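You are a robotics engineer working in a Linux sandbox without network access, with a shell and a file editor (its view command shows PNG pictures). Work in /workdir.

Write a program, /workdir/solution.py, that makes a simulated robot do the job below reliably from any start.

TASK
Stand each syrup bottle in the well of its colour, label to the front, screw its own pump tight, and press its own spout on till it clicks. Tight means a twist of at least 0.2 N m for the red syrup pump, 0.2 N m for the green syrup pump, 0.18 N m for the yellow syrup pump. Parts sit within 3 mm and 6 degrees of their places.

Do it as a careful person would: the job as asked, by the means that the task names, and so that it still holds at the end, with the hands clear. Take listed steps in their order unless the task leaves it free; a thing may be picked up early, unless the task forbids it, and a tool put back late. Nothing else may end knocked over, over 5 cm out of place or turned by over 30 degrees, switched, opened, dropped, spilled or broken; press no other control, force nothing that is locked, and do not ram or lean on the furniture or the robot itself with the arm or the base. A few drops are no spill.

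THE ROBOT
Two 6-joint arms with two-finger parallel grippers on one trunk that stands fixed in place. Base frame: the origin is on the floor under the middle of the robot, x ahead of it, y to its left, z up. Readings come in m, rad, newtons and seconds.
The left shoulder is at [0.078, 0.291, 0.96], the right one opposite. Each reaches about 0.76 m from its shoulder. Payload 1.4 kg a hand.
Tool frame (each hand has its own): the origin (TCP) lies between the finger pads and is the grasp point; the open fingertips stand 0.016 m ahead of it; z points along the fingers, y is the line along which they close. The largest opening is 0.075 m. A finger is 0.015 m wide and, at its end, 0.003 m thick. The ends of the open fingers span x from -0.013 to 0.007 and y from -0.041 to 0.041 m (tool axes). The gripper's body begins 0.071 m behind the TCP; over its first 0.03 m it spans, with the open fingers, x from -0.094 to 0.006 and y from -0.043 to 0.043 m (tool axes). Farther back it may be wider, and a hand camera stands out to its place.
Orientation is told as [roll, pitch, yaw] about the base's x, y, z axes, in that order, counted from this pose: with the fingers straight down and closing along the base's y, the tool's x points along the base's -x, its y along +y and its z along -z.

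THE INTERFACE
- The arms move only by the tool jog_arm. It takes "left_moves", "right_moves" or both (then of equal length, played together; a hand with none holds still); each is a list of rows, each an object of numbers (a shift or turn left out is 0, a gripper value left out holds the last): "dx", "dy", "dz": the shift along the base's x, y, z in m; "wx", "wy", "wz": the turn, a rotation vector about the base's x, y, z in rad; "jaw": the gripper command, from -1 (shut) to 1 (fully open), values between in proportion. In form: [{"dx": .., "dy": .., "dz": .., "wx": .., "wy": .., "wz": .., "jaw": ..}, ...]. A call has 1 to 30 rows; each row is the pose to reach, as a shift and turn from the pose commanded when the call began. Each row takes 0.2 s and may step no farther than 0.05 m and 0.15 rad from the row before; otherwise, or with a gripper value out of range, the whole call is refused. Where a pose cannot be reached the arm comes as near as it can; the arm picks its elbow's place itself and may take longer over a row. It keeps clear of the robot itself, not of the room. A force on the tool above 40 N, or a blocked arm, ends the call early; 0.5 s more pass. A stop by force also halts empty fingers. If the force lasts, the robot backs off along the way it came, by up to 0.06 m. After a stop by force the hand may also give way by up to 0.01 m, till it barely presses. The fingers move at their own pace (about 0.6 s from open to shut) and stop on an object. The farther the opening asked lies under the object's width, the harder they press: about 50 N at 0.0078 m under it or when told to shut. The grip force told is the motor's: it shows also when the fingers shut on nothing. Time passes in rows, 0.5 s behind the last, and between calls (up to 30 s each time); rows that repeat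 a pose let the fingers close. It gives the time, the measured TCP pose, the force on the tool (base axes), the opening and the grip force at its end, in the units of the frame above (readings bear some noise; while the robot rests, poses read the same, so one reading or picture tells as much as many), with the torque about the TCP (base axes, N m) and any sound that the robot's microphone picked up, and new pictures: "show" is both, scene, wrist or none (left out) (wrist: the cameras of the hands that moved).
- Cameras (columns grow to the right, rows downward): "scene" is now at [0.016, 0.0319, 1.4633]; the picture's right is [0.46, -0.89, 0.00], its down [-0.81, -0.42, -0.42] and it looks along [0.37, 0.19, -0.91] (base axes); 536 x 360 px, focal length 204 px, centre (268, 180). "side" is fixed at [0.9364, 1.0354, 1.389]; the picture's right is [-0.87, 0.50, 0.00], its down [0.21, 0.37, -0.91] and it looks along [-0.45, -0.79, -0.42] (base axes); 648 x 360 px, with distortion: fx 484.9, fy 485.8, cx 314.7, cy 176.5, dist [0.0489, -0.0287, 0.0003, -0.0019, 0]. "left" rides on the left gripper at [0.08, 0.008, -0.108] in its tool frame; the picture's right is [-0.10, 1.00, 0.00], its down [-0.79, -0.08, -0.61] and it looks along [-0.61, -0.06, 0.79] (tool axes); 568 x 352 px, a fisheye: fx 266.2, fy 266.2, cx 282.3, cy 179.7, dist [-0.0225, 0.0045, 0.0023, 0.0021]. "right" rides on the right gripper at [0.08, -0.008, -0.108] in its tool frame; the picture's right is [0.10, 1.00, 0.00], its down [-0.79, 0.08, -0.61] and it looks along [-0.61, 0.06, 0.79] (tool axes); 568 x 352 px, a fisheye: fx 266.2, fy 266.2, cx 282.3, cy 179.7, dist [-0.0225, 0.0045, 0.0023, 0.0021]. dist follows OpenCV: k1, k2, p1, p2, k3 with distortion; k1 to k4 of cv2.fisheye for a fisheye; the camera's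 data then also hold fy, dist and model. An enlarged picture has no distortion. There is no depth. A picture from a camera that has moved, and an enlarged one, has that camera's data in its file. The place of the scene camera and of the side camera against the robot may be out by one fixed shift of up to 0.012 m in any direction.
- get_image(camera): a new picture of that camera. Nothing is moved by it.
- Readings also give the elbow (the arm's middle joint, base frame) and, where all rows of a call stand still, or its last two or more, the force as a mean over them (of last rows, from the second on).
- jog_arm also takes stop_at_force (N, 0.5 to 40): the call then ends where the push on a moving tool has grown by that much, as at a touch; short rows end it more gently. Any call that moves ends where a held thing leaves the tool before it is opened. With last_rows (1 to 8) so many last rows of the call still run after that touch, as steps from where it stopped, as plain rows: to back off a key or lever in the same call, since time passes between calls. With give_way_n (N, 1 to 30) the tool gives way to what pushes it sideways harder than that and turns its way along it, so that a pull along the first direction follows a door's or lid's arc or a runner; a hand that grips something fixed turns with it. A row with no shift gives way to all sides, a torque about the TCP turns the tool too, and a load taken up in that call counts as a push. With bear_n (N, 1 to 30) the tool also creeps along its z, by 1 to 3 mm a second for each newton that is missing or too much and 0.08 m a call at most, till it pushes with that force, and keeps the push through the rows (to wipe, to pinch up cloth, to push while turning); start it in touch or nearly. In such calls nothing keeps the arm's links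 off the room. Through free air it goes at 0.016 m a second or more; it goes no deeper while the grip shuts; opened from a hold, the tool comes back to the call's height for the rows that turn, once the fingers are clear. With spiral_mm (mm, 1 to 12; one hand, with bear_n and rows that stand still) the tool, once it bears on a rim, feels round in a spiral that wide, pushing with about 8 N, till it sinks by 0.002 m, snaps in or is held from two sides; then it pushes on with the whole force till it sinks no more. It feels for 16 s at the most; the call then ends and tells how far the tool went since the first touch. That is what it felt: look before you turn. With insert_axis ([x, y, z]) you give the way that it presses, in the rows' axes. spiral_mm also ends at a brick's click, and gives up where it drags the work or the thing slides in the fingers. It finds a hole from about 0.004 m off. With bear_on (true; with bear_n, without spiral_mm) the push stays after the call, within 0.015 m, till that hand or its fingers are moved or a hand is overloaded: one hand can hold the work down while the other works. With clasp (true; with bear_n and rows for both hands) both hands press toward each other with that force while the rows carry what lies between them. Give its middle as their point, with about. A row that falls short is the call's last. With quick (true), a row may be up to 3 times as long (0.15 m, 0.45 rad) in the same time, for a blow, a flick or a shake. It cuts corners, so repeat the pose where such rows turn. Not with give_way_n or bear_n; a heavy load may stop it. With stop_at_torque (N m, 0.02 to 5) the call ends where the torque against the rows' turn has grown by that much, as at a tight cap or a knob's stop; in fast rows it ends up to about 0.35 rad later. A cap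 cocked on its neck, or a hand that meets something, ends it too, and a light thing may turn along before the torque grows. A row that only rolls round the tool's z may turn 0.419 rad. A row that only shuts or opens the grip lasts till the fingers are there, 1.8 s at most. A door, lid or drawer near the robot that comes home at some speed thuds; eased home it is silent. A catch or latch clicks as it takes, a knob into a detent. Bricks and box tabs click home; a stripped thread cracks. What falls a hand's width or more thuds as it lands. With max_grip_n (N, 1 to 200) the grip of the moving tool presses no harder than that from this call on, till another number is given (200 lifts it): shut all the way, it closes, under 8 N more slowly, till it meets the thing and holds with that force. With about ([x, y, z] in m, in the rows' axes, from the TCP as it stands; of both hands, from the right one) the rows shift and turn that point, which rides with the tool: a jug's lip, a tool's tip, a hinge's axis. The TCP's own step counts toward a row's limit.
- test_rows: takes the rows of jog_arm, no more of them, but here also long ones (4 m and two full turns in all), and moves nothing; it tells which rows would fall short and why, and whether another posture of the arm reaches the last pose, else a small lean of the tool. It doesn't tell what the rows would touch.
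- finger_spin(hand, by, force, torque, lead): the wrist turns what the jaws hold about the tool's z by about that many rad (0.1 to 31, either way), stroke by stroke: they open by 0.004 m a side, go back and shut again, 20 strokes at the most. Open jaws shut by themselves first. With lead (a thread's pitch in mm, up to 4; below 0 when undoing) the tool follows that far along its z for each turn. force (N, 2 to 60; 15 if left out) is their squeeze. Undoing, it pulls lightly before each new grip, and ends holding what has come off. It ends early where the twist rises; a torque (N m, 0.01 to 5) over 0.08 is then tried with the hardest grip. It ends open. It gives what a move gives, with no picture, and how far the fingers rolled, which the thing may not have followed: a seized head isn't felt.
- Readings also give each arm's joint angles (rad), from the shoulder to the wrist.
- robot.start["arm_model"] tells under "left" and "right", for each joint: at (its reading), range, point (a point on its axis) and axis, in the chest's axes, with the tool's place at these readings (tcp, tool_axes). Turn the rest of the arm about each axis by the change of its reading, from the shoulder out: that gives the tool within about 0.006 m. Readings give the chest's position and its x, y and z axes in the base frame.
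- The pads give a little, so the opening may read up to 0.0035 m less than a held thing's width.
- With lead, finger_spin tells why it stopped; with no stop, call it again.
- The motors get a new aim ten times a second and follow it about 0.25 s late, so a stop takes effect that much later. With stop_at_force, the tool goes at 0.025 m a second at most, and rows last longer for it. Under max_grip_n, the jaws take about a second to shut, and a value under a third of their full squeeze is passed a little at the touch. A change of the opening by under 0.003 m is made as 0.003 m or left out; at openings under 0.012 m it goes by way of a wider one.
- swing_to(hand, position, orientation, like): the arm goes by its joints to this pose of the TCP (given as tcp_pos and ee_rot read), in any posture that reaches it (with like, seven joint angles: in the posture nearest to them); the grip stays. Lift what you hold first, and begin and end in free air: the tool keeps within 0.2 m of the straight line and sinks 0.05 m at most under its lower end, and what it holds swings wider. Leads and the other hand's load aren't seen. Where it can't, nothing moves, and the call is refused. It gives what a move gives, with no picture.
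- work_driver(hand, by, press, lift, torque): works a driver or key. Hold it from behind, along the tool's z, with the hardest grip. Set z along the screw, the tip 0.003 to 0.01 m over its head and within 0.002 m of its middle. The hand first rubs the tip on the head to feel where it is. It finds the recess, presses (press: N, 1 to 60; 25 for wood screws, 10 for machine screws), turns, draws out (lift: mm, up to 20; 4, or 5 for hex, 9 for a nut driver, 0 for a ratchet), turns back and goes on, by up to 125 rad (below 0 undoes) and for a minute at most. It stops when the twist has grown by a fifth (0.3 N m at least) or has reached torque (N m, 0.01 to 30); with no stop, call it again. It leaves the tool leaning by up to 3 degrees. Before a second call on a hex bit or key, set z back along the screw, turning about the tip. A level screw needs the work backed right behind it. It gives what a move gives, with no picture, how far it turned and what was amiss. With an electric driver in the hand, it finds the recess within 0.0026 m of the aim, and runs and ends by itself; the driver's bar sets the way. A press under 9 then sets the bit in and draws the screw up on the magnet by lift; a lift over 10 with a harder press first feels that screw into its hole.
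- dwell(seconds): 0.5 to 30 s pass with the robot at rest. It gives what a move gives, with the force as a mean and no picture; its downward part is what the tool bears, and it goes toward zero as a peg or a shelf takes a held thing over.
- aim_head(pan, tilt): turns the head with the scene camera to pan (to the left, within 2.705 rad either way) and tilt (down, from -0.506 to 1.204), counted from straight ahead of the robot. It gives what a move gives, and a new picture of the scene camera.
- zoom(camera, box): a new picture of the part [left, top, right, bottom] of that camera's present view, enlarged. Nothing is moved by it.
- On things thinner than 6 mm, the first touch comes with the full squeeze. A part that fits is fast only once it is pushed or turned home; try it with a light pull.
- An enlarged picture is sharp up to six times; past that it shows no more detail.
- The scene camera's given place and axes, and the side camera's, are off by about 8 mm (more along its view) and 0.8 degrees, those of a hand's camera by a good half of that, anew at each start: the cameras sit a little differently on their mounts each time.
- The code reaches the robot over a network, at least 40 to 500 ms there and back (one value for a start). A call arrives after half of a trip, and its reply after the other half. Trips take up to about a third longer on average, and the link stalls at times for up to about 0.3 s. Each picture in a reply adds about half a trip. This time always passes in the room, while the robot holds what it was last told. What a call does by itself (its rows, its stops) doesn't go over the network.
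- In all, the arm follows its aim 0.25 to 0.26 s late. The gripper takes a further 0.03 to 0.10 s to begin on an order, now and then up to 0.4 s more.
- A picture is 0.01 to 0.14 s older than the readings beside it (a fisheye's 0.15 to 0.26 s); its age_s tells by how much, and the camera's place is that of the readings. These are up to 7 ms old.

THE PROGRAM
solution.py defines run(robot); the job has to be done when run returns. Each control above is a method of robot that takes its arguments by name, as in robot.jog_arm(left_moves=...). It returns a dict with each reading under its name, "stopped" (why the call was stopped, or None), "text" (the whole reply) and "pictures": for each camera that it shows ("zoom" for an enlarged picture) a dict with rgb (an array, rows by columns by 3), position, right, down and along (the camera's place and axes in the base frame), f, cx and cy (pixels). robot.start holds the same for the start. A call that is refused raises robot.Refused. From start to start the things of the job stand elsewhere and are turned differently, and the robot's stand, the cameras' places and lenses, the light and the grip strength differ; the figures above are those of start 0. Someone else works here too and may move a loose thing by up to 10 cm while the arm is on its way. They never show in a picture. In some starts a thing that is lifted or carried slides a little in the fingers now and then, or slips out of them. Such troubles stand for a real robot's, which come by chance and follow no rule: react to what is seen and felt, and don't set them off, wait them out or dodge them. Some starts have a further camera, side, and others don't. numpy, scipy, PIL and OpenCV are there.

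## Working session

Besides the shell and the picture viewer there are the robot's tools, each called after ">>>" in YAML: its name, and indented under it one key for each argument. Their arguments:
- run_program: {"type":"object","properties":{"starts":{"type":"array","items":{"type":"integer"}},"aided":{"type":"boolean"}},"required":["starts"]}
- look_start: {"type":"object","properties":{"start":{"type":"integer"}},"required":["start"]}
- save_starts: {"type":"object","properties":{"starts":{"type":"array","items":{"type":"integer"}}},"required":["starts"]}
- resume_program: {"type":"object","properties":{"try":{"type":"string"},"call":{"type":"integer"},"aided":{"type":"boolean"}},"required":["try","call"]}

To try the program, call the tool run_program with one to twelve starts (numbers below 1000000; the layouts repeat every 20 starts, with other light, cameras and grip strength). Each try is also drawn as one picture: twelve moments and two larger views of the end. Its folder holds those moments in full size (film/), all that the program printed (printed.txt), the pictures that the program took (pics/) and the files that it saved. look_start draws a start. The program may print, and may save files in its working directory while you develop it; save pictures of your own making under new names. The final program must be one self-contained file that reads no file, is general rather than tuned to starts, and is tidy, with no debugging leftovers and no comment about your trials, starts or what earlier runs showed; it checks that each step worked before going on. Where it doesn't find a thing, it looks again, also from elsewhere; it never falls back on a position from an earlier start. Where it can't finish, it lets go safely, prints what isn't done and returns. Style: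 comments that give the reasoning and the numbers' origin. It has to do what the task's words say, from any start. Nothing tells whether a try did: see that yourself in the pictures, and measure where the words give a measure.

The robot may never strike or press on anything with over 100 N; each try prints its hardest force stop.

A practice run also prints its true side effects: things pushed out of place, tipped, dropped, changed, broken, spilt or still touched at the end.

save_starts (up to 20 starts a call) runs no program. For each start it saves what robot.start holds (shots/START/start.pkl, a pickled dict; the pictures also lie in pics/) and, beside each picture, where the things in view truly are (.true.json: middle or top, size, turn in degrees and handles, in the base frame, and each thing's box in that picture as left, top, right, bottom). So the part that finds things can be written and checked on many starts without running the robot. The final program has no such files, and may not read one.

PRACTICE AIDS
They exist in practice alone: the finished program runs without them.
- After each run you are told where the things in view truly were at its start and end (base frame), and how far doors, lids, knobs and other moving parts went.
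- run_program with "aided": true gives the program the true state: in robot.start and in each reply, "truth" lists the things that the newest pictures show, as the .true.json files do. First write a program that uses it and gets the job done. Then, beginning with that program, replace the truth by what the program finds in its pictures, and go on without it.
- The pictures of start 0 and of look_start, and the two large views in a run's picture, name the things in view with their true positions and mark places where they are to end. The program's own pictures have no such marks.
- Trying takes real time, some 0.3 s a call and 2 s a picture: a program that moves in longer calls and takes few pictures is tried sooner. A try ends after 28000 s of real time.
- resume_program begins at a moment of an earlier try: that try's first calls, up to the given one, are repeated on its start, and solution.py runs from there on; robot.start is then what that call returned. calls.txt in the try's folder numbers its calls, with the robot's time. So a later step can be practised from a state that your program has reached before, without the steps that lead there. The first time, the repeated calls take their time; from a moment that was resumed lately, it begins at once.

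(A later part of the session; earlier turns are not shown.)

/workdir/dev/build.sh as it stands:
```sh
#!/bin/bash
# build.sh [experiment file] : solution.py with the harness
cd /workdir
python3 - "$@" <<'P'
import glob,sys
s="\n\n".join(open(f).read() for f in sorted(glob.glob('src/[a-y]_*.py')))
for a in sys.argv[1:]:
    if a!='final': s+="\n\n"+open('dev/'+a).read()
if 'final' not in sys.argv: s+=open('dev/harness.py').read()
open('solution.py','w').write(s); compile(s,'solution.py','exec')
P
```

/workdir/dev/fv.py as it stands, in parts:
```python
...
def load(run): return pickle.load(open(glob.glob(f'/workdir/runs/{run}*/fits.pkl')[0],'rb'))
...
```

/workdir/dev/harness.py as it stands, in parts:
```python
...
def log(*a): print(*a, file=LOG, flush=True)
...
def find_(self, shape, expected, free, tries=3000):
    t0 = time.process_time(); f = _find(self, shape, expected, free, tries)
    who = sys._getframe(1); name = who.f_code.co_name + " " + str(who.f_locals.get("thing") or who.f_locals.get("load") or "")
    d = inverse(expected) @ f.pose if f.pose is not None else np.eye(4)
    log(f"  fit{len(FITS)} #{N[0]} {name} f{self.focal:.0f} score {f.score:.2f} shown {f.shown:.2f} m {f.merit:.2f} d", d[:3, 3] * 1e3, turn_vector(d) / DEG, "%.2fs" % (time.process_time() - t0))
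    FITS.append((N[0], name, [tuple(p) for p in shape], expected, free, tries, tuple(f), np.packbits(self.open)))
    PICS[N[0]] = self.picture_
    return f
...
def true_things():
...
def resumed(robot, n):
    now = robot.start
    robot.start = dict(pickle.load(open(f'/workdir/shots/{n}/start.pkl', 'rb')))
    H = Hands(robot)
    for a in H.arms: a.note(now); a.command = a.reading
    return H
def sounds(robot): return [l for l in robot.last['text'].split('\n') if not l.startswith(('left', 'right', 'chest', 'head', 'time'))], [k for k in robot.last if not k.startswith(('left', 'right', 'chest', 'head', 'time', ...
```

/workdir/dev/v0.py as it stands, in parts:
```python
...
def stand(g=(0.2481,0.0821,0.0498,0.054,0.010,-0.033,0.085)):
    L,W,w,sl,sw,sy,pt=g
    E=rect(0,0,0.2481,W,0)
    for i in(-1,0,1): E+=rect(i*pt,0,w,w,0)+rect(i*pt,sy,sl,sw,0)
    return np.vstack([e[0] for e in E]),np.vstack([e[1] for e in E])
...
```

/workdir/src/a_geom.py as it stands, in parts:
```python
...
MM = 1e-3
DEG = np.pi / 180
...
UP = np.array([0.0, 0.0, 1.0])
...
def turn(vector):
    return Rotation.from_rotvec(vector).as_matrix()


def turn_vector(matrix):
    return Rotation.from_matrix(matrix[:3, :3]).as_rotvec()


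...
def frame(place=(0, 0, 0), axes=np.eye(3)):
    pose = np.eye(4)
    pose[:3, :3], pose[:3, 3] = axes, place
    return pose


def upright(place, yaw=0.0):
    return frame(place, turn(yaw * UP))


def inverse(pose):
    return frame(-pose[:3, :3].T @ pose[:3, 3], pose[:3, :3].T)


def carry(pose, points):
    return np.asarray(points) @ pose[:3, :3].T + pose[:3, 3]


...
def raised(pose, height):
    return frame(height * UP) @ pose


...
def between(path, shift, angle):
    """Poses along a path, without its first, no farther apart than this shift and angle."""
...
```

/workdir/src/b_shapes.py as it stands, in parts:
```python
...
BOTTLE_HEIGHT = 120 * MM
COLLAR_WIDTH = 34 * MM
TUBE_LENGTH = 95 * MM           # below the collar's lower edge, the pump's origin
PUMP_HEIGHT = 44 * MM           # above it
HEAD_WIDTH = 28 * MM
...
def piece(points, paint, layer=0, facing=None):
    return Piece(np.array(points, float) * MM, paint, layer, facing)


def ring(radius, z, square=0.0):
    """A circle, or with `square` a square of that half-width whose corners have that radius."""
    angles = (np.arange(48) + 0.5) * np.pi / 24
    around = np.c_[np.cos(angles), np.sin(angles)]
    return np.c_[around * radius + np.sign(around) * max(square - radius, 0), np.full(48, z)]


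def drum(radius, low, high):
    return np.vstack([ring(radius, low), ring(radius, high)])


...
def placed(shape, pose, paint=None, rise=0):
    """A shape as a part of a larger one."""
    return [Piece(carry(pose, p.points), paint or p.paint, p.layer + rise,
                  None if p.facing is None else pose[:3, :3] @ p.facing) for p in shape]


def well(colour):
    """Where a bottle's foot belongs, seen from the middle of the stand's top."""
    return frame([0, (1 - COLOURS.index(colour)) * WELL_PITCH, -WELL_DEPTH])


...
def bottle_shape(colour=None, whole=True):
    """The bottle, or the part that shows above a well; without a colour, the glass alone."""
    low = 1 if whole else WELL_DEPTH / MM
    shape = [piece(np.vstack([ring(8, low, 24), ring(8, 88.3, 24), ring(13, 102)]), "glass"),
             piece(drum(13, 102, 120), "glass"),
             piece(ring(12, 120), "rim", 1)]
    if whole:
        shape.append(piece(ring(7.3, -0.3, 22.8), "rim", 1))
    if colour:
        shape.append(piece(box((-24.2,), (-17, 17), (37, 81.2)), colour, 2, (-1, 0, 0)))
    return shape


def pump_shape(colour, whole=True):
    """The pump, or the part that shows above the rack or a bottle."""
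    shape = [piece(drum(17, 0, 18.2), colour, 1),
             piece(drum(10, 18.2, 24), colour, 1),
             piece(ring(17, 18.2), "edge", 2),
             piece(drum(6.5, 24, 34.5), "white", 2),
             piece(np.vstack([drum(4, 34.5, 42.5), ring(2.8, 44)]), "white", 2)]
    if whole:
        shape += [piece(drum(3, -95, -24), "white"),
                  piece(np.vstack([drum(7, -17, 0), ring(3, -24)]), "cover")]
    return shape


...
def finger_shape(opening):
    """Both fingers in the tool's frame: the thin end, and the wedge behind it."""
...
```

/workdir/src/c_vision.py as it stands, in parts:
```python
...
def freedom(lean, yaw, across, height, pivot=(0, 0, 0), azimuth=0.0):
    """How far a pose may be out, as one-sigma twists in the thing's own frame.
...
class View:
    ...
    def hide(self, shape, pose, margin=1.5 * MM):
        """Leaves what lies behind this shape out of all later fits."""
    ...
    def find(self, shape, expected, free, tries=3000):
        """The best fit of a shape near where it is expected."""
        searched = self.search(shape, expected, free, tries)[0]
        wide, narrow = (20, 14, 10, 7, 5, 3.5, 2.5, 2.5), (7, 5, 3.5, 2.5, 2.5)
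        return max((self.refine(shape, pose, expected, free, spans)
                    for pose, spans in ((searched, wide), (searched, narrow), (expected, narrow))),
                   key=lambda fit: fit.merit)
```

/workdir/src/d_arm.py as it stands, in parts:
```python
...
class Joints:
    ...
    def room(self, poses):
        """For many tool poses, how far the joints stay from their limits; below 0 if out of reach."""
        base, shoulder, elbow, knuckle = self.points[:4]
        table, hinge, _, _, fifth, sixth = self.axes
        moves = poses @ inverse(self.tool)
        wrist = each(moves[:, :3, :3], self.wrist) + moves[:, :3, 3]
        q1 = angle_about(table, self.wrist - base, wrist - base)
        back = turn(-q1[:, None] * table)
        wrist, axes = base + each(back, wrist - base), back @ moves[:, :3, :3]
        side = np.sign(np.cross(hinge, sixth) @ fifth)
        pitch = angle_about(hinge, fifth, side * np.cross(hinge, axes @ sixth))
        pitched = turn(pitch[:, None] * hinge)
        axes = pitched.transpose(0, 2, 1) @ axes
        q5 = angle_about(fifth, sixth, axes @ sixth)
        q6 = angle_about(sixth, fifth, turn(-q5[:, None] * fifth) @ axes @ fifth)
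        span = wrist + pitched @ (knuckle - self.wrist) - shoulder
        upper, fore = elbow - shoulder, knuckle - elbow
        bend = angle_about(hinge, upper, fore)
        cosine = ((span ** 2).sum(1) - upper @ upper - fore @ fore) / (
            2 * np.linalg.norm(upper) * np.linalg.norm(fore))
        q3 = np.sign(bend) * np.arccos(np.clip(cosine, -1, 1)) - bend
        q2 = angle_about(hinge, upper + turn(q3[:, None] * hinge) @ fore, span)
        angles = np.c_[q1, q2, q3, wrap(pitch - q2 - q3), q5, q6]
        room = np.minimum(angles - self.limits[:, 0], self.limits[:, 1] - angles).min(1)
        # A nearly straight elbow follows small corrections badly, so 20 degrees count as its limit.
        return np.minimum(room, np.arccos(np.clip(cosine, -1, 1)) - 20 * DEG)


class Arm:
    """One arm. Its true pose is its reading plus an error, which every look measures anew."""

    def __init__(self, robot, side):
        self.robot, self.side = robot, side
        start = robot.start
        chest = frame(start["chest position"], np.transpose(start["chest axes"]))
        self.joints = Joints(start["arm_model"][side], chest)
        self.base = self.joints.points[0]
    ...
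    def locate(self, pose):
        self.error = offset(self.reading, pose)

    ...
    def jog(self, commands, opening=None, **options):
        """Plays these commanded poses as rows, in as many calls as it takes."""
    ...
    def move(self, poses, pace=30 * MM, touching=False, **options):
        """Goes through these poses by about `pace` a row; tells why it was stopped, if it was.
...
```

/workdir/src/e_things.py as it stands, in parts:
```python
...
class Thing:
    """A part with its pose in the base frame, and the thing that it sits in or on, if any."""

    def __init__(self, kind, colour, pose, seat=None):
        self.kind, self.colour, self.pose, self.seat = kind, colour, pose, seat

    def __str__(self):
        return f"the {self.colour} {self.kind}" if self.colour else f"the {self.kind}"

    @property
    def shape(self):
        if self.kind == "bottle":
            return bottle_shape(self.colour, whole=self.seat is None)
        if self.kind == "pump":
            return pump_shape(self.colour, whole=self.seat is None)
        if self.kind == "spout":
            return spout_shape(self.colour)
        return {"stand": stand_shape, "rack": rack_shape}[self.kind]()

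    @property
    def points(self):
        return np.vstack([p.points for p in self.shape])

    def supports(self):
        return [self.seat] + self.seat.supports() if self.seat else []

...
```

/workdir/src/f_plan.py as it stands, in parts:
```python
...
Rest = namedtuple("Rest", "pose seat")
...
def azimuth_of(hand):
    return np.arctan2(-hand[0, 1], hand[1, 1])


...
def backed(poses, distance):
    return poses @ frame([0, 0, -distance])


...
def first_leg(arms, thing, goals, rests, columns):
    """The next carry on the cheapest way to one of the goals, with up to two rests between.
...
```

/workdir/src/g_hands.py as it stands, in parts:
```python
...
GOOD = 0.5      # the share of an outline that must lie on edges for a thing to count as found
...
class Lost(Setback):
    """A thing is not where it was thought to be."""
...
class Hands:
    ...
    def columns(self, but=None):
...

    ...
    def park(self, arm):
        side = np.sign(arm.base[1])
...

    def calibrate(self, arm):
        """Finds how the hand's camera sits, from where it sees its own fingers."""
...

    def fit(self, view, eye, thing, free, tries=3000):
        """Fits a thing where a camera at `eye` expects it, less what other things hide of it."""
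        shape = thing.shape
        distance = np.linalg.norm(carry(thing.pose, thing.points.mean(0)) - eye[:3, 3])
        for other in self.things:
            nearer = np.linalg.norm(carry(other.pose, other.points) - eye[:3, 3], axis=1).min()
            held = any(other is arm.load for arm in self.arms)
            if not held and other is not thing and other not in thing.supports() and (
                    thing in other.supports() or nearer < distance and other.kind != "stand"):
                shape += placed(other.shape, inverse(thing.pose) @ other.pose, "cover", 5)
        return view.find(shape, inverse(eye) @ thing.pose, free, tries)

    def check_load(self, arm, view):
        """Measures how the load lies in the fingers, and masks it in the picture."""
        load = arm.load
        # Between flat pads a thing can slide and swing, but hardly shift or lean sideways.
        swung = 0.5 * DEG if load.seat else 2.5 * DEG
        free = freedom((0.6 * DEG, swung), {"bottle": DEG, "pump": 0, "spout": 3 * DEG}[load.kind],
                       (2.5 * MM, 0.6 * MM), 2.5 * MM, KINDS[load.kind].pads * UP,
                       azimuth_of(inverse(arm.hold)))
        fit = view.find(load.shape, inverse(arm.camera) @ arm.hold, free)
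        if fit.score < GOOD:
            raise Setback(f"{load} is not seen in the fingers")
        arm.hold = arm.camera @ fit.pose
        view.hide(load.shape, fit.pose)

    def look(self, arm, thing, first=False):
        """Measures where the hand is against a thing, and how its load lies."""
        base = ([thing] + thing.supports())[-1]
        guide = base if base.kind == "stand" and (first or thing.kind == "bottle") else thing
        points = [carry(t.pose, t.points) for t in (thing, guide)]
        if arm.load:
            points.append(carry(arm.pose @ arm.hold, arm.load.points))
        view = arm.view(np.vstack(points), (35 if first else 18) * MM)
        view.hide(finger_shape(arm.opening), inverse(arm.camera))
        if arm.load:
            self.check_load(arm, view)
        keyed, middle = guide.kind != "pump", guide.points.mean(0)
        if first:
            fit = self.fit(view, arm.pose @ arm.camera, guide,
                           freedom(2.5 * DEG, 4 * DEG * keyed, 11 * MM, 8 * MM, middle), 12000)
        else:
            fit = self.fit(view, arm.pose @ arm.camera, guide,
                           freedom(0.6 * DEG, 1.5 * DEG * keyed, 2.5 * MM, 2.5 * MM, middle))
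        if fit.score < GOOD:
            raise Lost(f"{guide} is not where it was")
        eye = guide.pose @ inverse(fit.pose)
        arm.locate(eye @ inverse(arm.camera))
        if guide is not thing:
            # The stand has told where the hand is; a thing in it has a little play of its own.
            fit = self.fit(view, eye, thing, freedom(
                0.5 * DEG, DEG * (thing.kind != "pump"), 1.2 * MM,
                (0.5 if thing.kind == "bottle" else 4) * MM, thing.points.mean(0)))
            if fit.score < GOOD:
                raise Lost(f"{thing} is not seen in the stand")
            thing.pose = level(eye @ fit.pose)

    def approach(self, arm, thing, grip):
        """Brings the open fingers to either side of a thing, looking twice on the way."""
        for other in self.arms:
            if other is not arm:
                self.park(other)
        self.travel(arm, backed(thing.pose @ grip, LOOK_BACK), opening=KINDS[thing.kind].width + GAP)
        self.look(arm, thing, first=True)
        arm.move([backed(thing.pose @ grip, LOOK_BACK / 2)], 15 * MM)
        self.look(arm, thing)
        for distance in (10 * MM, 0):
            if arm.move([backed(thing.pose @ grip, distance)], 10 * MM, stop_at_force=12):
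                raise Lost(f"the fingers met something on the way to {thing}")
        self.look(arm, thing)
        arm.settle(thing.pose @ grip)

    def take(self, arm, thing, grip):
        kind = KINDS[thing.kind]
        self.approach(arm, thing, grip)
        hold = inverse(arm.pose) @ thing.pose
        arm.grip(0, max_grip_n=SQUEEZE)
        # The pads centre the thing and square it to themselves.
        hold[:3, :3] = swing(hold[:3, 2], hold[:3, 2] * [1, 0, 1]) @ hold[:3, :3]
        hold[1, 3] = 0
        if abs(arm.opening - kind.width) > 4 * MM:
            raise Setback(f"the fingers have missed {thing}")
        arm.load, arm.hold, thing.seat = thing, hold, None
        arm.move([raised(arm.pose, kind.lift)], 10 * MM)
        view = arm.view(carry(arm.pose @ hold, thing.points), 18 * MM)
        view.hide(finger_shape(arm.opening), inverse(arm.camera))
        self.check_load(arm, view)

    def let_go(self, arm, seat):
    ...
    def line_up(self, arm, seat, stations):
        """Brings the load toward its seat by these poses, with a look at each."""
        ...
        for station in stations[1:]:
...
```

View /workdir/tmp/a.png

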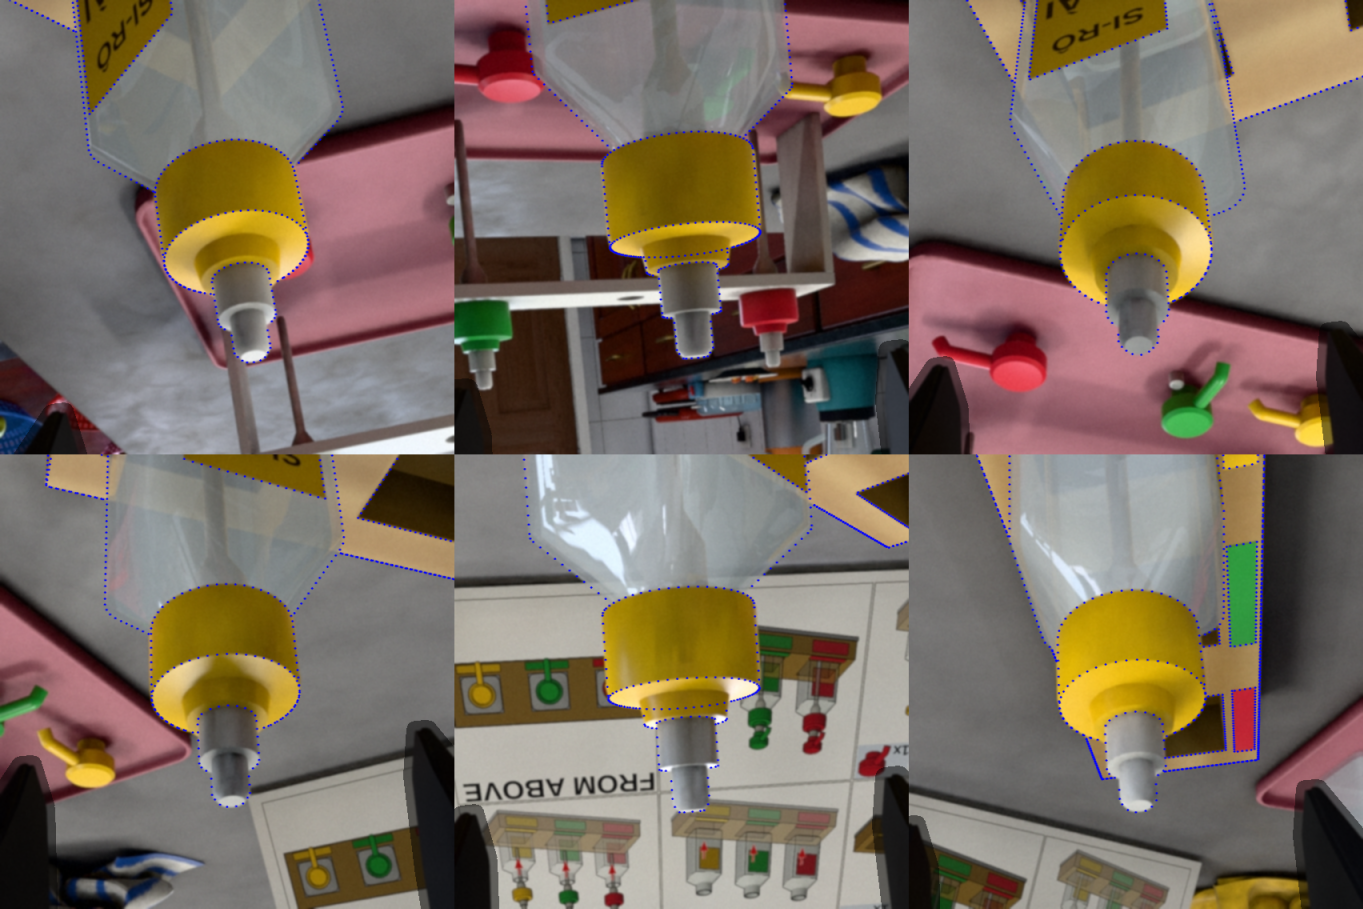

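```bash
cd /workdir; python3 - <<'E'
p='src/b_shapes.py'; s=open(p).read()
s=s.replace("COLLAR_WIDTH = 34 * MM","COLLAR_WIDTH = 33 * MM")
s=s.replace("PUMP_HEIGHT = 44 * MM   ","PUMP_HEIGHT = 43.7 * MM ")
s=s.replace("ring(8, low, 24), ring(8, 88.3, 24), ring(13, 102)","ring(7.3, low, 24.05), ring(7.3, 88, 24.05), ring(13, 103)").replace("drum(13, 102, 120)","drum(13, 103, 120)")
s=s.replace("(-17, 17), (37, 81.2)","(-16.9, 16.9), (38.3, 81.8)")
a=s.index("    shape = [piece(drum(17, 0, 18.2)"); b=s.index("    if whole:\n        shape += [piece(drum(3, -95")
s=s[:a]+'''    shape = [piece(drum(16.6, 0, 18.05), colour, 1),
             piece(drum(9.1, 18, 24.05), colour, 1),
             piece(ring(16.6, 18.05), "edge", 2),
             piece(drum(6.5, 24, 34.05), "white", 2),
             piece(np.vstack([drum(4, 34, 42), ring(2.8, 43.7)]), "white", 2)]
'''+s[b:]
open(p,'w').write(s)

p='src/g_hands.py'; s=open(p).read()
a=s.index("    def fit(self, view"); b=s.index("    def check_load")
s=s[:a]+'''    def fit(self, view, eye, group, free, tries=3000):
        """Fits things as one body, less what other things hide of them from a camera at `eye`."""
        thing = group[0]
        distance = np.linalg.norm(thing.middle - eye[:3, 3])
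        shape = []
        for other in self.things:
            pose, rise = inverse(thing.pose) @ other.pose, 3 * len(other.supports())
            if other in group:
                shape += placed(other.shape, pose, rise=rise)
            elif other not in thing.supports() + [arm.load for arm in self.arms] and (
                    thing in other.supports() or other.kind != "stand"
                    and np.linalg.norm(other.spots - eye[:3, 3], axis=1).min() < distance):
                shape += placed(other.shape, pose, "cover", 20)
        return view.find(shape, inverse(eye) @ thing.pose, free, tries)

    def picture(self, arm, things, margin):
        """A view of these things and of the load, with the fingers and the load masked."""
        spots = [thing.spots for thing in things]
        if arm.load:
            spots.append(carry(arm.pose @ arm.hold, arm.load.points))
        view = arm.view(np.vstack(spots), margin)
        view.hide(finger_shape(arm.opening), inverse(arm.camera))
        return view

'''+s[b:]
a=s.index("    def look(self"); b=s.index("    def approach")
s=s[:a]+'''    def look(self, arm, thing, first=False):
        """Measures where the hand is against a thing, and how its load lies.

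        Gives the pose at which the thing was seen. For a thing on the stand that is told against
        the stand, so it shows how the thing is seated.
        """
        def sight(group, margin, lean, yaw, across, height, tries=3000):
            view = self.picture(arm, group, margin)
            if arm.load and group[0] is thing:
                self.check_load(arm, view)
            elif arm.load:
                view.hide(arm.load.shape, inverse(arm.camera) @ arm.hold, 3 * MM)
            eye, guide = arm.pose @ arm.camera, group[0]
            free = freedom(lean, yaw * (guide.kind != "pump"), across, height, guide.points.mean(0))
            fit = self.fit(view, eye, group, free, tries)
            if fit.score < GOOD:
                raise Lost(f"{guide} is not where it was")
            arm.locate(guide.pose @ inverse(fit.pose) @ inverse(arm.camera))
            return eye @ fit.pose

        # After a long way the reading may be out by 25 mm and 6 degrees; after a short one the
        # joints' play may still have added half of that.
        loose = ((35 * MM, 2.5 * DEG, 4 * DEG, 11 * MM, 8 * MM, 12000) if first else
                 (22 * MM, 1.2 * DEG, 2 * DEG, 5 * MM, 5 * MM, 6000))
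        base = ([thing] + thing.supports())[-1]
        if base.kind != "stand":
            return sight([thing], *loose)
        # The long stand tells the hand's turn and distance best; a thing in it has a little play.
        seen = sight([base] + [other for other in self.things if base in other.supports()], *loose)
        if thing is not base:
            seen = sight([thing], 14 * MM, 0.3 * DEG, 2 * DEG, 0.8 * MM, 2 * MM)
        return seen

'''+s[b:]
s=s.replace("""        view = arm.view(carry(arm.pose @ hold, thing.points), 18 * MM)
        view.hide(finger_shape(arm.opening), inverse(arm.camera))
        self.check_load(arm, view)
""","""        self.check_load(arm, self.picture(arm, [], 18 * MM))
""")
open(p,'w').write(s)
p='src/e_things.py'; s=open(p).read()
s=s.replace('''    def supports(self):''','''    @property
    def spots(self):
        return carry(self.pose, self.points)

    @property
    def middle(self):
        return self.spots.mean(0)

    def supports(self):''')
open(p,'w').write(s)
p='dev/harness.py'; s=open(p).read()
s=s.replace('''str(who.f_locals.get("thing") or who.f_locals.get("load") or "")''','''str(who.f_locals.get("thing") or who.f_locals.get("load") or "")''')
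open(p,'w').write(s)
E
cat > dev/x9.py <<'E'
def experiment(robot):
    H=resumed(robot,0); arm=H.arms[1]
    arm.move([backed(arm.pose,0.09)])
    for arm in H.arms[::-1]:
        H.calibrate(arm); H.park(arm)
    robot.aim_head(pan=0.2,tilt=1.0)
    th=true_things(); H.things=list(th.values()); stand=th['stand']; c='yellow'
    th['rack'].pose=upright([0.447,-0.192,0.833],0)
    b=th['bottle',c]; p=th['pump',c]; s=th['spout',c]; b.seat=stand; p.seat=b; b.pose=stand.pose@well(c); p.pose=raised(b.pose,0.105)
    def rel(): return inverse(leg.rest.pose)@arm.pose@arm.hold
    def off(tag=''): log('off',tag,(rel()[:3,3]*1e3)@turn(azimuth_of(inverse(leg.rest.pose)@arm.pose)*UP),turn_vector(rel())/DEG,arm.force,arm.torque)
    def at(h,x=0,y=0): return leg.rest.pose@frame(np.array([x,y,h])*MM)@inverse(arm.hold)
    def shift(h,pace,**k):
        goal=leg.rest.pose[:3,3]+h*MM*UP
        aim=arm.command.copy(); aim[:3,3]+=goal-(arm.pose@arm.hold)[:3,3]
        return arm.jog(between([arm.command,aim],pace,0.1)+[aim]*3,**k)['stopped']
    leg=first_leg(H.arms[1:],s,[Rest(raised(p.pose,34*MM),p)],[],H.columns(s)); arm=leg.arm; log(arm.side,leg.grip)
    H.take(arm,s,leg.grip)
    H.line_up(arm,p,[raised(leg.rest.pose,h*MM) for h in (40,28)])
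    for k in range(5):
        for h in (19,12.5):
            shift(h,2*MM); H.look(arm,p); off(h)
        shift(6,1*MM); off('felt'); log(sounds(robot)); H.look(arm,p); off('seen')
        arm.move([at(26)],2*MM); H.look(arm,p)
E
dev/build.sh x9.py
```

```text
(no output)
```

>>> resume_program:
  try: "018_start0"
  call: 192
  aided: true

```text
start 0: the program ran to its end; ended at 391 s after 14 calls; force stops 0; side effects: none; picture: runs/024_start0/film.png
truly, at the start (base frame, m): syrup stand middle [0.437, 0.131, 0.749], turned -140.0 degrees; red syrup bottle middle [0.436, 0.424, 0.794], turned -83.0 degrees; green syrup bottle middle [0.531, 0.356, 0.794], turned -83.0 degrees; yellow syrup bottle middle [0.363, 0.334, 0.794], turned -83.0 degrees; red syrup pump middle [0.532, -0.193, 0.807], turned -90.0 degrees; red pump spout middle [0.36, -0.108, 0.745], turned -90.0 degrees; green syrup pump middle [0.362, -0.192, 0.807], turned -90.0 degrees; green pump spout middle [0.473, -0.108, 0.745], turned 173.0 degrees; yellow syrup pump middle [0.447, -0.192, 0.807], turned -90.0 degrees; yellow pump spout middle [0.53, -0.109, 0.745], turned -90.0 degrees; syrup bottle tray middle [0.442, 0.384, 0.735], turned -83.0 degrees; syrup pump tray middle [0.448, -0.15, 0.781], turned -90.0 degrees
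truly, at the end (base frame, m): syrup stand middle [0.437, 0.131, 0.749], turned -140.0 degrees; red syrup bottle middle [0.436, 0.424, 0.794], turned -83.0 degrees; green syrup bottle middle [0.531, 0.356, 0.794], turned -83.0 degrees; yellow syrup bottle middle [0.372, 0.076, 0.799], turned -142.0 degrees; red syrup pump middle [0.533, -0.193, 0.807], turned -90.0 degrees; red pump spout middle [0.361, -0.108, 0.745], turned -90.0 degrees; green syrup pump middle [0.363, -0.192, 0.807], turned -90.0 degrees; green pump spout middle [0.473, -0.108, 0.745], turned 173.0 degrees; yellow syrup pump middle [0.372, 0.076, 0.818], turned -31.0 degrees; yellow pump spout middle [0.531, -0.109, 0.745], turned -90.0 degrees; syrup bottle tray middle [0.442, 0.384, 0.735], turned -83.0 degrees
CRASH in experiment
    leg=first_leg(H.arms[1:],s,[Rest(raised(p.pose,34*MM),p)],[],H.columns(s)); arm=leg.arm; log(arm.side,leg.grip)
  File "solution.py", line 831, in first_leg
    raise Setback(f"no arm can take {thing} to its place")
<run_path>.Setback: no arm can take the yellow spout to its place
```

```bash
cd /workdir; python3 - <<'E'
p='src/d_arm.py'; s=open(p).read()
a=s.index("        # A nearly straight elbow"); b=s.index("class Arm")
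s=s[:a]+'''        # A nearly straight elbow gains no more reach, so there 3 mm that are left count as a degree.
        left = np.linalg.norm(upper) + np.linalg.norm(fore) - np.linalg.norm(span, axis=1)
        return np.minimum(room, (left - 8 * MM) / (3 * MM) * DEG)


'''+s[b:]
open(p,'w').write(s)
E
cat dev/t10.py; cd dev; time python3 t10.py 2>&1 | cut -c1-260
```

```text
from lib import *
from kin import truth
class R: pass
TABLE=0.73
def world(s):
    T=truth(s); th={}
    for n,t in T.items():
        c=n.split()[0]; P=true_pose(t)
        if 'stand' in n: th['stand']=Thing('stand',None,P)
        elif 'tray' in n: continue
        elif 'bottle' in n: th['bottle',c]=Thing('bottle',c,P)
        elif 'spout' in n: th['spout',c]=Thing('spout',c,P@frame([0.0145,0,0]))
        else: th['pump',c]=Thing('pump',c,P)
    d=th['pump','red'].pose[:3,3]-th['pump','green'].pose[:3,3]
    th['rack']=Thing('rack',None,upright(th['pump','yellow'].pose[:3,3],np.arctan2(d[1],d[0])))
    for c in COLOURS: th['pump',c].seat=th['rack']
    return th
for s in range(20):
    r=R(); r.start=pickle.load(open(f'../shots/{s}/start.pkl','rb')); arms=[Arm(r,'left'),Arm(r,'right')]
    try: th=world(s); [th[k,c] for k in KINDS for c in COLOURS]
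    except KeyError as e: print(s,'missing',e); continue
    out=[];t0=time.time()
    for kind in KINDS:
        order=sorted(COLOURS,key=lambda c:-np.linalg.norm((th['stand'].pose@well(c))[:2,3]-[0.06,-0.3 if kind=='pump' else 0]))
        for c in order:
            t=th[kind,c]; W=th['stand'].pose@well(c)
            cols=[k for o in th.values() if o is not t for k in o.columns()]
            if kind=='bottle': goals=[Rest(W,th['stand'])]
            if kind=='pump': goals=[Rest(W@upright(0.108*UP,y*DEG),th['bottle',c]) for y in range(0,360,15)]
            if kind=='spout': goals=[Rest(raised(W,0.139),th['pump',c])]
            if kind=='pump': rests=[Rest(th['bottle',o].pose@upright(0.108*UP,y*DEG),th['bottle',o]) for y in range(0,360,15) for o in COLOURS if o!=c and th['pump',o].seat is th['rack']]
            else:
                sp=np.array([frame([x,y,0.73]) for x in np.arange(0.34,0.56,0.04) for y in np.arange(-0.2,0.45,0.04)])
                sp=sp[gaps(cols,sp,np.zeros((1,4))).min(1)>0.045]
                rests=[Rest(p@upright((0,0,0),y*DEG),None) for p in sp for y in range(0,360,30)]
            txt=''
            for k in range(4):
                try: leg=first_leg(arms,t,goals,rests,cols)
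                except Setback as e: txt+='FAIL'; t.pose,t.seat=goals[0]; break
                txt+=leg.arm.side[0].upper()+'%d'%round(np.arccos(min(1,-leg.grip[2,2]))/DEG)
                t.pose,t.seat=leg.rest
                if any(leg.rest is g for g in goals): break
            out.append(c[0]+':'+txt)
    print(s,' '.join(out),'%.1fs'%(time.time()-t0),flush=True)
0 r:L30 g:L20 y:L20 r:R30L30 g:R45 y:R30 r:L30 g:L40 y:L40 2.7s
1 r:L30 g:L20 y:L20 r:R45 g:L35 y:R35 r:L30 g:L22 y:L30 2.1s
2 r:L30 g:L20 y:L30 r:R35L35 g:R45 y:R30 r:L40 g:L40 y:R40 0.9s
3 r:L30 g:L30 y:L30 r:R35L40 g:R35 y:R25 r:L40 g:R30L30 y:R30R30 4.7s
4 r:L30 g:L20 y:L30 r:R40L40 g:L45 y:R40 r:L30 g:L40 y:R40 0.9s
5 r:L30 g:L30 y:L30 r:R45L40 g:R40 y:R30 r:L40 g:R5L30 y:R40L30 5.2s
6 y:L30 g:L30 r:L30 r:R45 g:R35 y:R35 y:R30 g:R30 r:L40 0.8s
7 y:L30 g:L30 r:L30 r:R45L35 g:L45 y:R45 y:R40 g:R30L30 r:L30 2.8s
8 y:L30 g:L30L30 r:L20 y:R25L35 g:R40 r:R35 y:R30L30 g:R40 r:R30 2.6s
9 r:L30 g:L20 y:L20 r:R35L30 g:R40 y:R30 r:L30 g:L40 y:R30L30 2.9s
10 r:L20 g:L20 y:L30 r:R40L25 g:L35 y:R40 r:L30 g:L30 y:R40 1.1s
11 y:L20 g:L30L30 r:L20 y:R35L25 g:R40 r:R35 y:L40 g:L30L20 r:R30 3.5s
12 r:L30 g:L20 y:L30 r:R40L30 g:L35 y:R40 r:L30 g:L30 y:L40 1.2s
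13 r:L30 g:L20 y:L30 r:R35L40 g:R40 y:R30 r:L40 g:L40 y:R30L30 2.7s
14 r:L20 g:L20 y:L30 r:R45L30 g:L40 y:R45 r:L30 g:R30L30 y:L40 2.7s
15 y:L20 g:L30L30 r:L10 y:R45 g:R35 r:R35 y:R30L30 g:R30 r:R30 3.1s
16 r:L30 g:L20 y:L30 r:R35L35 g:R40 y:R30 r:L40 g:L40 y:R40 2.9s
17 y:L20 g:L30L30 r:L10 y:R25L30 g:R40 r:R35 y:R30L30 g:R40 r:R30 2.9s
18 r:L40 g:L20L30 y:L20 r:R45 g:R40 y:R40 r:R20R40 g:R30L30 y:R30L30 6.8s
19 r:L30 g:L20 y:L30 r:R35L40 g:R45 y:R35 r:L40 g:L40 y:R30L30 4.8s
real	0m57.602s
user	0m56.891s
sys	0m0.814s
```

```bash
cd /workdir; sed -i 's/first_leg(H.arms\[1:\],s,\[Rest(raised(p.pose,34\*MM),p)\]/first_leg(H.arms,s,[Rest(raised(p.pose,34*MM)@upright((0,0,0),y*DEG),p) for y in range(0,360,30)]/' dev/x9.py; dev/build.sh x9.py
```

```text
(no output)
```

>>> resume_program:
  try: "018_start0"
  call: 192
  aided: true

```text
start 0: the program ran to its end; ended at 493 s after 90 calls; force stops 0; side effects: syrup spout yellow is still touched; picture: runs/025_start0/film.png
truly, at the start (base frame, m): syrup stand middle [0.437, 0.131, 0.749], turned -140.0 degrees; red syrup bottle middle [0.436, 0.424, 0.794], turned -83.0 degrees; green syrup bottle middle [0.531, 0.356, 0.794], turned -83.0 degrees; yellow syrup bottle middle [0.363, 0.334, 0.794], turned -83.0 degrees; red syrup pump middle [0.532, -0.193, 0.807], turned -90.0 degrees; red pump spout middle [0.36, -0.108, 0.745], turned -90.0 degrees; green syrup pump middle [0.362, -0.192, 0.807], turned -90.0 degrees; green pump spout middle [0.473, -0.108, 0.745], turned 173.0 degrees; yellow syrup pump middle [0.447, -0.192, 0.807], turned -90.0 degrees; yellow pump spout middle [0.53, -0.109, 0.745], turned -90.0 degrees; syrup bottle tray middle [0.442, 0.384, 0.735],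 turned -83.0 degrees; syrup pump tray middle [0.448, -0.15, 0.781], turned -90.0 degrees
truly, at the end (base frame, m): syrup stand middle [0.437, 0.131, 0.749], turned -140.0 degrees; red syrup bottle middle [0.436, 0.424, 0.794], turned -83.0 degrees; green syrup bottle middle [0.531, 0.356, 0.794], turned -83.0 degrees; yellow syrup bottle middle [0.372, 0.075, 0.799], turned -140.0 degrees; red syrup pump middle [0.533, -0.193, 0.807], turned -90.0 degrees; red pump spout middle [0.361, -0.108, 0.745], turned -90.0 degrees; green syrup pump middle [0.363, -0.192, 0.807], turned -90.0 degrees; green pump spout middle [0.473, -0.108, 0.745], turned 174.0 degrees; yellow syrup pump middle [0.372, 0.075, 0.818], turned -29.0 degrees; yellow pump spout middle [0.359, 0.065, 0.911], turned -50.0 degrees; syrup pump tray middle [0.448, -0.15, 0.782], turned -90.0 degrees; syrup bottle tray middle [0.442, 0.384, 0.735], turned -83.0 degrees; syrup bar leaflet middle [0.774, 0.134, 0.863], turned -95.0 degrees
```

```bash
cd /workdir; grep -E "^off|fit|^\(|^left|^right" runs/025_start0/log.txt | cut -c1-150 | sed -n 5,75p
```

```text
right [[-0.87  0.    0.5  -0.  ]
  fit4 #16 fit the yellow spout f861 score 0.97 shown 1.00 m 0.89 d [-0.55 -4.64 -6.9 ] [-1.14  1.52  4.14] 0.25s
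  fit5 #18 fit the yellow spout f985 score 0.91 shown 1.00 m 0.87 d [2.21 0.53 1.83] [ 0.3   0.15 -0.45] 0.19s
  fit6 #21 fit the yellow spout f821 score 0.61 shown 1.00 m 0.71 d [ 0.61 -0.67  0.57] [ 0.17 -0.04 -0.22] 0.19s
  fit7 #24 check_load the yellow spout f927 score 0.58 shown 0.70 m 0.72 d [-0.34 -0.07 -0.35] [-0.41  0.04  1.13] 0.10s
  fit8 #26 fit the stand f514 score 0.96 shown 0.69 m 0.95 d [1.8  1.58 1.32] [-0.1  -0.56  1.09] 0.55s
  fit9 #27 check_load the yellow spout f621 score 0.60 shown 0.69 m 0.73 d [ 0.13 -0.08 -0.08] [-0.09  0.11 -0.17] 0.09s
  fit10 #27 fit the yellow pump f621 score 0.94 shown 1.00 m 0.92 d [ 0.03  0.03 -0.13] [-0.12 -0.04  0.  ] 0.11s
  fit11 #29 fit the stand f572 score 0.99 shown 0.69 m 0.96 d [-1.52 -0.    0.46] [0.15 0.15 0.04] 0.44s
  fit12 #30 check_load the yellow spout f726 score 0.84 shown 0.68 m 0.88 d [-0.02  0.02  0.02] [ 0.   -0.1   0.11] 0.09s
  fit13 #30 fit the yellow pump f726 score 0.99 shown 0.89 m 0.93 d [-0.04  0.   -0.05] [-0.2  -0.02  0.  ] 0.11s
  fit14 #32 fit the stand f566 score 1.00 shown 0.69 m 0.96 d [0.58 0.37 0.36] [ 0.21  0.05 -0.04] 0.46s
  fit15 #33 check_load the yellow spout f744 score 0.77 shown 0.70 m 0.83 d [-0.17 -0.01  0.08] [-0.01  0.05  0.03] 0.09s
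  fit16 #33 fit the yellow pump f744 score 1.00 shown 0.85 m 0.93 d [ 0.05 -0.07 -0.03] [-0.23 -0.02 -0.  ] 0.11s
off 19 [-0.99 -0.27 19.65] [-0.41  0.65  0.29] [-1.5 -1.3 -0.1] [-0.01  0.03 -0.01]
  fit17 #35 fit the stand f562 score 1.00 shown 0.67 m 0.97 d [-0.35  0.02  0.36] [ 0.23 -0.01  0.04] 0.45s
  fit18 #36 check_load the yellow spout f746 score 0.78 shown 0.70 m 0.84 d [-0.06 -0.02 -0.03] [-0.02  0.13  0.69] 0.09s
  fit19 #36 fit the yellow pump f746 score 1.00 shown 0.83 m 0.93 d [ 0.02 -0.   -0.11] [-0.24 -0.01  0.  ] 0.11s
off 12.5 [ 1.9   0.35 13.33] [-0.39  0.53  1.  ] [ 0.1 -0.8  0.3] [-0.05  0.    0.  ]
off felt [-0.54 -0.99  3.4 ] [-0.3   0.55  0.91] [ 0.1  0.8 -0.6] [-0.01  0.01 -0.04]
([], [])
  fit20 #38 fit the stand f558 score 0.98 shown 0.70 m 0.93 d [0.4  0.45 1.07] [ 0.64  0.05 -0.07] 0.41s
  fit21 #39 check_load the yellow spout f816 score 0.62 shown 0.70 m 0.73 d [ 0.01 -0.04 -0.03] [-0.04  0.1  -0.01] 0.10s
  fit22 #39 fit the yellow pump f816 score 0.97 shown 0.77 m 0.91 d [ 0.08 -0.78  0.59] [-0.1  -0.05  0.  ] 0.13s
off seen [ 1.38 -0.12  3.15] [-0.43  1.27  1.02] [ 0.1  0.8 -0.6] [-0.01  0.01 -0.04]
  fit23 #41 fit the stand f566 score 1.00 shown 0.67 m 0.96 d [0.07 1.11 0.03] [-0.16 -0.05 -0.04] 0.41s
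  fit24 #42 check_load the yellow spout f703 score 0.76 shown 0.69 m 0.83 d [0.11 0.09 0.02] [ 0.14 -0.25 -0.69] 0.09s
  fit25 #42 fit the yellow pump f703 score 1.00 shown 0.90 m 0.94 d [-0.05 -0.04 -0.12] [-0.2  -0.02 -0.  ] 0.11s
  fit26 #44 fit the stand f567 score 1.00 shown 0.71 m 0.96 d [-0.42  0.4   0.53] [0.22 0.1  0.01] 0.49s
  fit27 #45 check_load the yellow spout f767 score 0.81 shown 0.70 m 0.86 d [-0.03  0.   -0.  ] [0.02 0.03 0.76] 0.10s
  fit28 #45 fit the yellow pump f767 score 1.00 shown 0.82 m 0.93 d [ 0.04 -0.09 -0.13] [-0.24 -0.02 -0.  ] 0.12s
off 19 [-4.61 -0.81 18.55] [-0.06 -0.03  0.92] [1.2 1.4 0.5] [-0.01 -0.01  0.05]
  fit29 #47 fit the stand f562 score 1.00 shown 0.68 m 0.97 d [ 0.89  0.35 -0.55] [ 0.13 -0.02 -0.08] 0.45s
  fit30 #48 check_load the yellow spout f750 score 0.82 shown 0.70 m 0.87 d [ 0.06  0.02 -0.01] [ 0.03 -0.04 -0.01] 0.08s
  fit31 #48 fit the yellow pump f750 score 1.00 shown 0.84 m 0.93 d [ 0.02 -0.02 -0.08] [-0.24 -0.03  0.  ] 0.12s
off 12.5 [-0.18  0.12 16.55] [ 0.06 -0.52  0.91] [-0.9 -0.1 -0.3] [-0.02  0.    0.04]
off felt [ 1.05 -0.06  6.78] [ 0.12 -0.87  0.89] [-0.1  0.4  1. ] [-0.05  0.03 -0.02]
([], [])
  fit32 #50 fit the stand f559 score 1.00 shown 0.69 m 0.96 d [ 0.2  -0.03  0.12] [ 0.22 -0.01  0.  ] 0.40s
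  fit33 #51 check_load the yellow spout f779 score 0.67 shown 0.69 m 0.77 d [-0.14 -0.07  0.05] [-0.1   0.1   0.01] 0.08s
  fit34 #51 fit the yellow pump f779 score 0.97 shown 0.79 m 0.90 d [ 0.02  0.02 -0.14] [-0.26 -0.04 -0.  ] 0.10s
off seen [1.56 0.37 7.46] [ 0.02 -0.71  0.91] [-0.1  0.4  1. ] [-0.05  0.03 -0.02]
  fit35 #53 fit the stand f569 score 0.99 shown 0.68 m 0.97 d [-1.01  0.59  1.91] [0.37 0.03 0.08] 0.38s
  fit36 #54 check_load the yellow spout f708 score 0.79 shown 0.69 m 0.85 d [ 0.18  0.08 -0.06] [ 0.18 -0.13 -0.76] 0.10s
  fit37 #54 fit the yellow pump f708 score 1.00 shown 0.90 m 0.95 d [ 0.07  0.02 -0.16] [-0.21 -0.05 -0.  ] 0.12s
  fit38 #56 fit the stand f568 score 1.00 shown 0.69 m 0.97 d [ 0.53  0.28 -0.03] [ 0.16  0.12 -0.08] 0.39s
  fit39 #57 check_load the yellow spout f745 score 0.76 shown 0.70 m 0.84 d [-0.14 -0.02  0.04] [0.02 0.08 0.14] 0.09s
  fit40 #57 fit the yellow pump f745 score 1.00 shown 0.84 m 0.94 d [ 0.03 -0.01 -0.13] [-0.24 -0.01  0.  ] 0.11s
off 19 [-2.49 -0.13 20.6 ] [ 0.15  0.43 -0.05] [0.7 0.5 0.1] [0.01 0.02 0.02]
  fit41 #59 fit the stand f564 score 1.00 shown 0.68 m 0.96 d [-0.    0.34 -0.44] [ 0.17 -0.04  0.01] 0.44s
  fit42 #60 check_load the yellow spout f762 score 0.78 shown 0.70 m 0.85 d [ 0.06 -0.01 -0.02] [-0.05 -0.01  0.62] 0.08s
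  fit43 #60 fit the yellow pump f762 score 1.00 shown 0.83 m 0.94 d [ 0.04  0.01 -0.09] [-0.24 -0.02  0.  ] 0.10s
off 12.5 [-0.76  0.17 15.46] [0.16 0.16 0.55] [-1.4 -0.1  0.9] [-0.01  0.03 -0.01]
off felt [ 0.52 -0.44  5.12] [0.23 0.16 0.49] [-0.8 -2.  -0.3] [ 0.02 -0.01  0.03]
([], [])
  fit44 #62 fit the stand f560 score 0.99 shown 0.71 m 0.95 d [0.48 0.04 0.67] [ 0.36 -0.03 -0.09] 0.45s
  fit45 #63 check_load the yellow spout f797 score 0.64 shown 0.69 m 0.76 d [ 0.09  0.03 -0.07] [0.02 0.13 0.07] 0.10s
  fit46 #63 fit the yellow pump f797 score 0.99 shown 0.79 m 0.92 d [ 0.08 -0.26  0.17] [-0.23 -0.01  0.  ] 0.11s
off seen [1.76 0.34 5.06] [0.21 0.42 0.62] [-0.8 -2.  -0.3] [ 0.02 -0.01  0.03]
  fit47 #65 fit the stand f570 score 1.00 shown 0.68 m 0.97 d [-1.14  0.92  1.64] [0.27 0.02 0.15] 0.48s
  fit48 #66 check_load the yellow spout f719 score 0.80 shown 0.70 m 0.85 d [-0.01  0.02  0.04] [ 0.12 -0.23 -0.74] 0.09s
  fit49 #66 fit the yellow pump f719 score 1.00 shown 0.88 m 0.94 d [ 0.05 -0.04 -0.08] [-0.21 -0.04 -0.  ] 0.11s
  fit50 #68 fit the stand f569 score 1.00 shown 0.68 m 0.97 d [ 0.3  -0.09 -0.63] [ 0.12  0.03 -0.03] 0.48s
  fit51 #69 check_load the yellow spout f719 score 0.80 shown 0.70 m 0.85 d [-0.03  0.01  0.01] [0.02 0.02 0.06] 0.11s
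  fit52 #69 fit the yellow pump f719 score 1.00 shown 0.89 m 0.94 d [-0.1   0.11 -0.01] [-0.21 -0.04 -0.  ] 0.12s
off 19 [-0.64  0.42 23.64] [ 0.6   0.06 -0.61] [0.6 0.7 0.9] [-0.01  0.01  0.02]
  fit53 #71 fit the stand f565 score 1.00 shown 0.68 m 0.96 d [ 0.27  0.13 -0.28] [ 0.15  0.02 -0.06] 0.45s
  fit54 #72 check_load the yellow spout f762 score 0.77 shown 0.70 m 0.84 d [-0.08 -0.04  0.02] [-0.06  0.09  0.64] 0.10s
  fit55 #72 fit the yellow pump f762 score 1.00 shown 0.83 m 0.94 d [ 0.03  0.03 -0.1 ] [-0.24 -0.01  0.  ] 0.11s
off 12.5 [-1.06  0.07 15.12] [0.44 0.25 0.  ] [0.3 0.  1.1] [-0.01  0.05  0.  ]
off felt [ 3.81 -0.89  8.55] [ 0.27 -0.87 -0.3 ] [ 0.2 -0.3  5. ] [0.   0.02 0.01]
```

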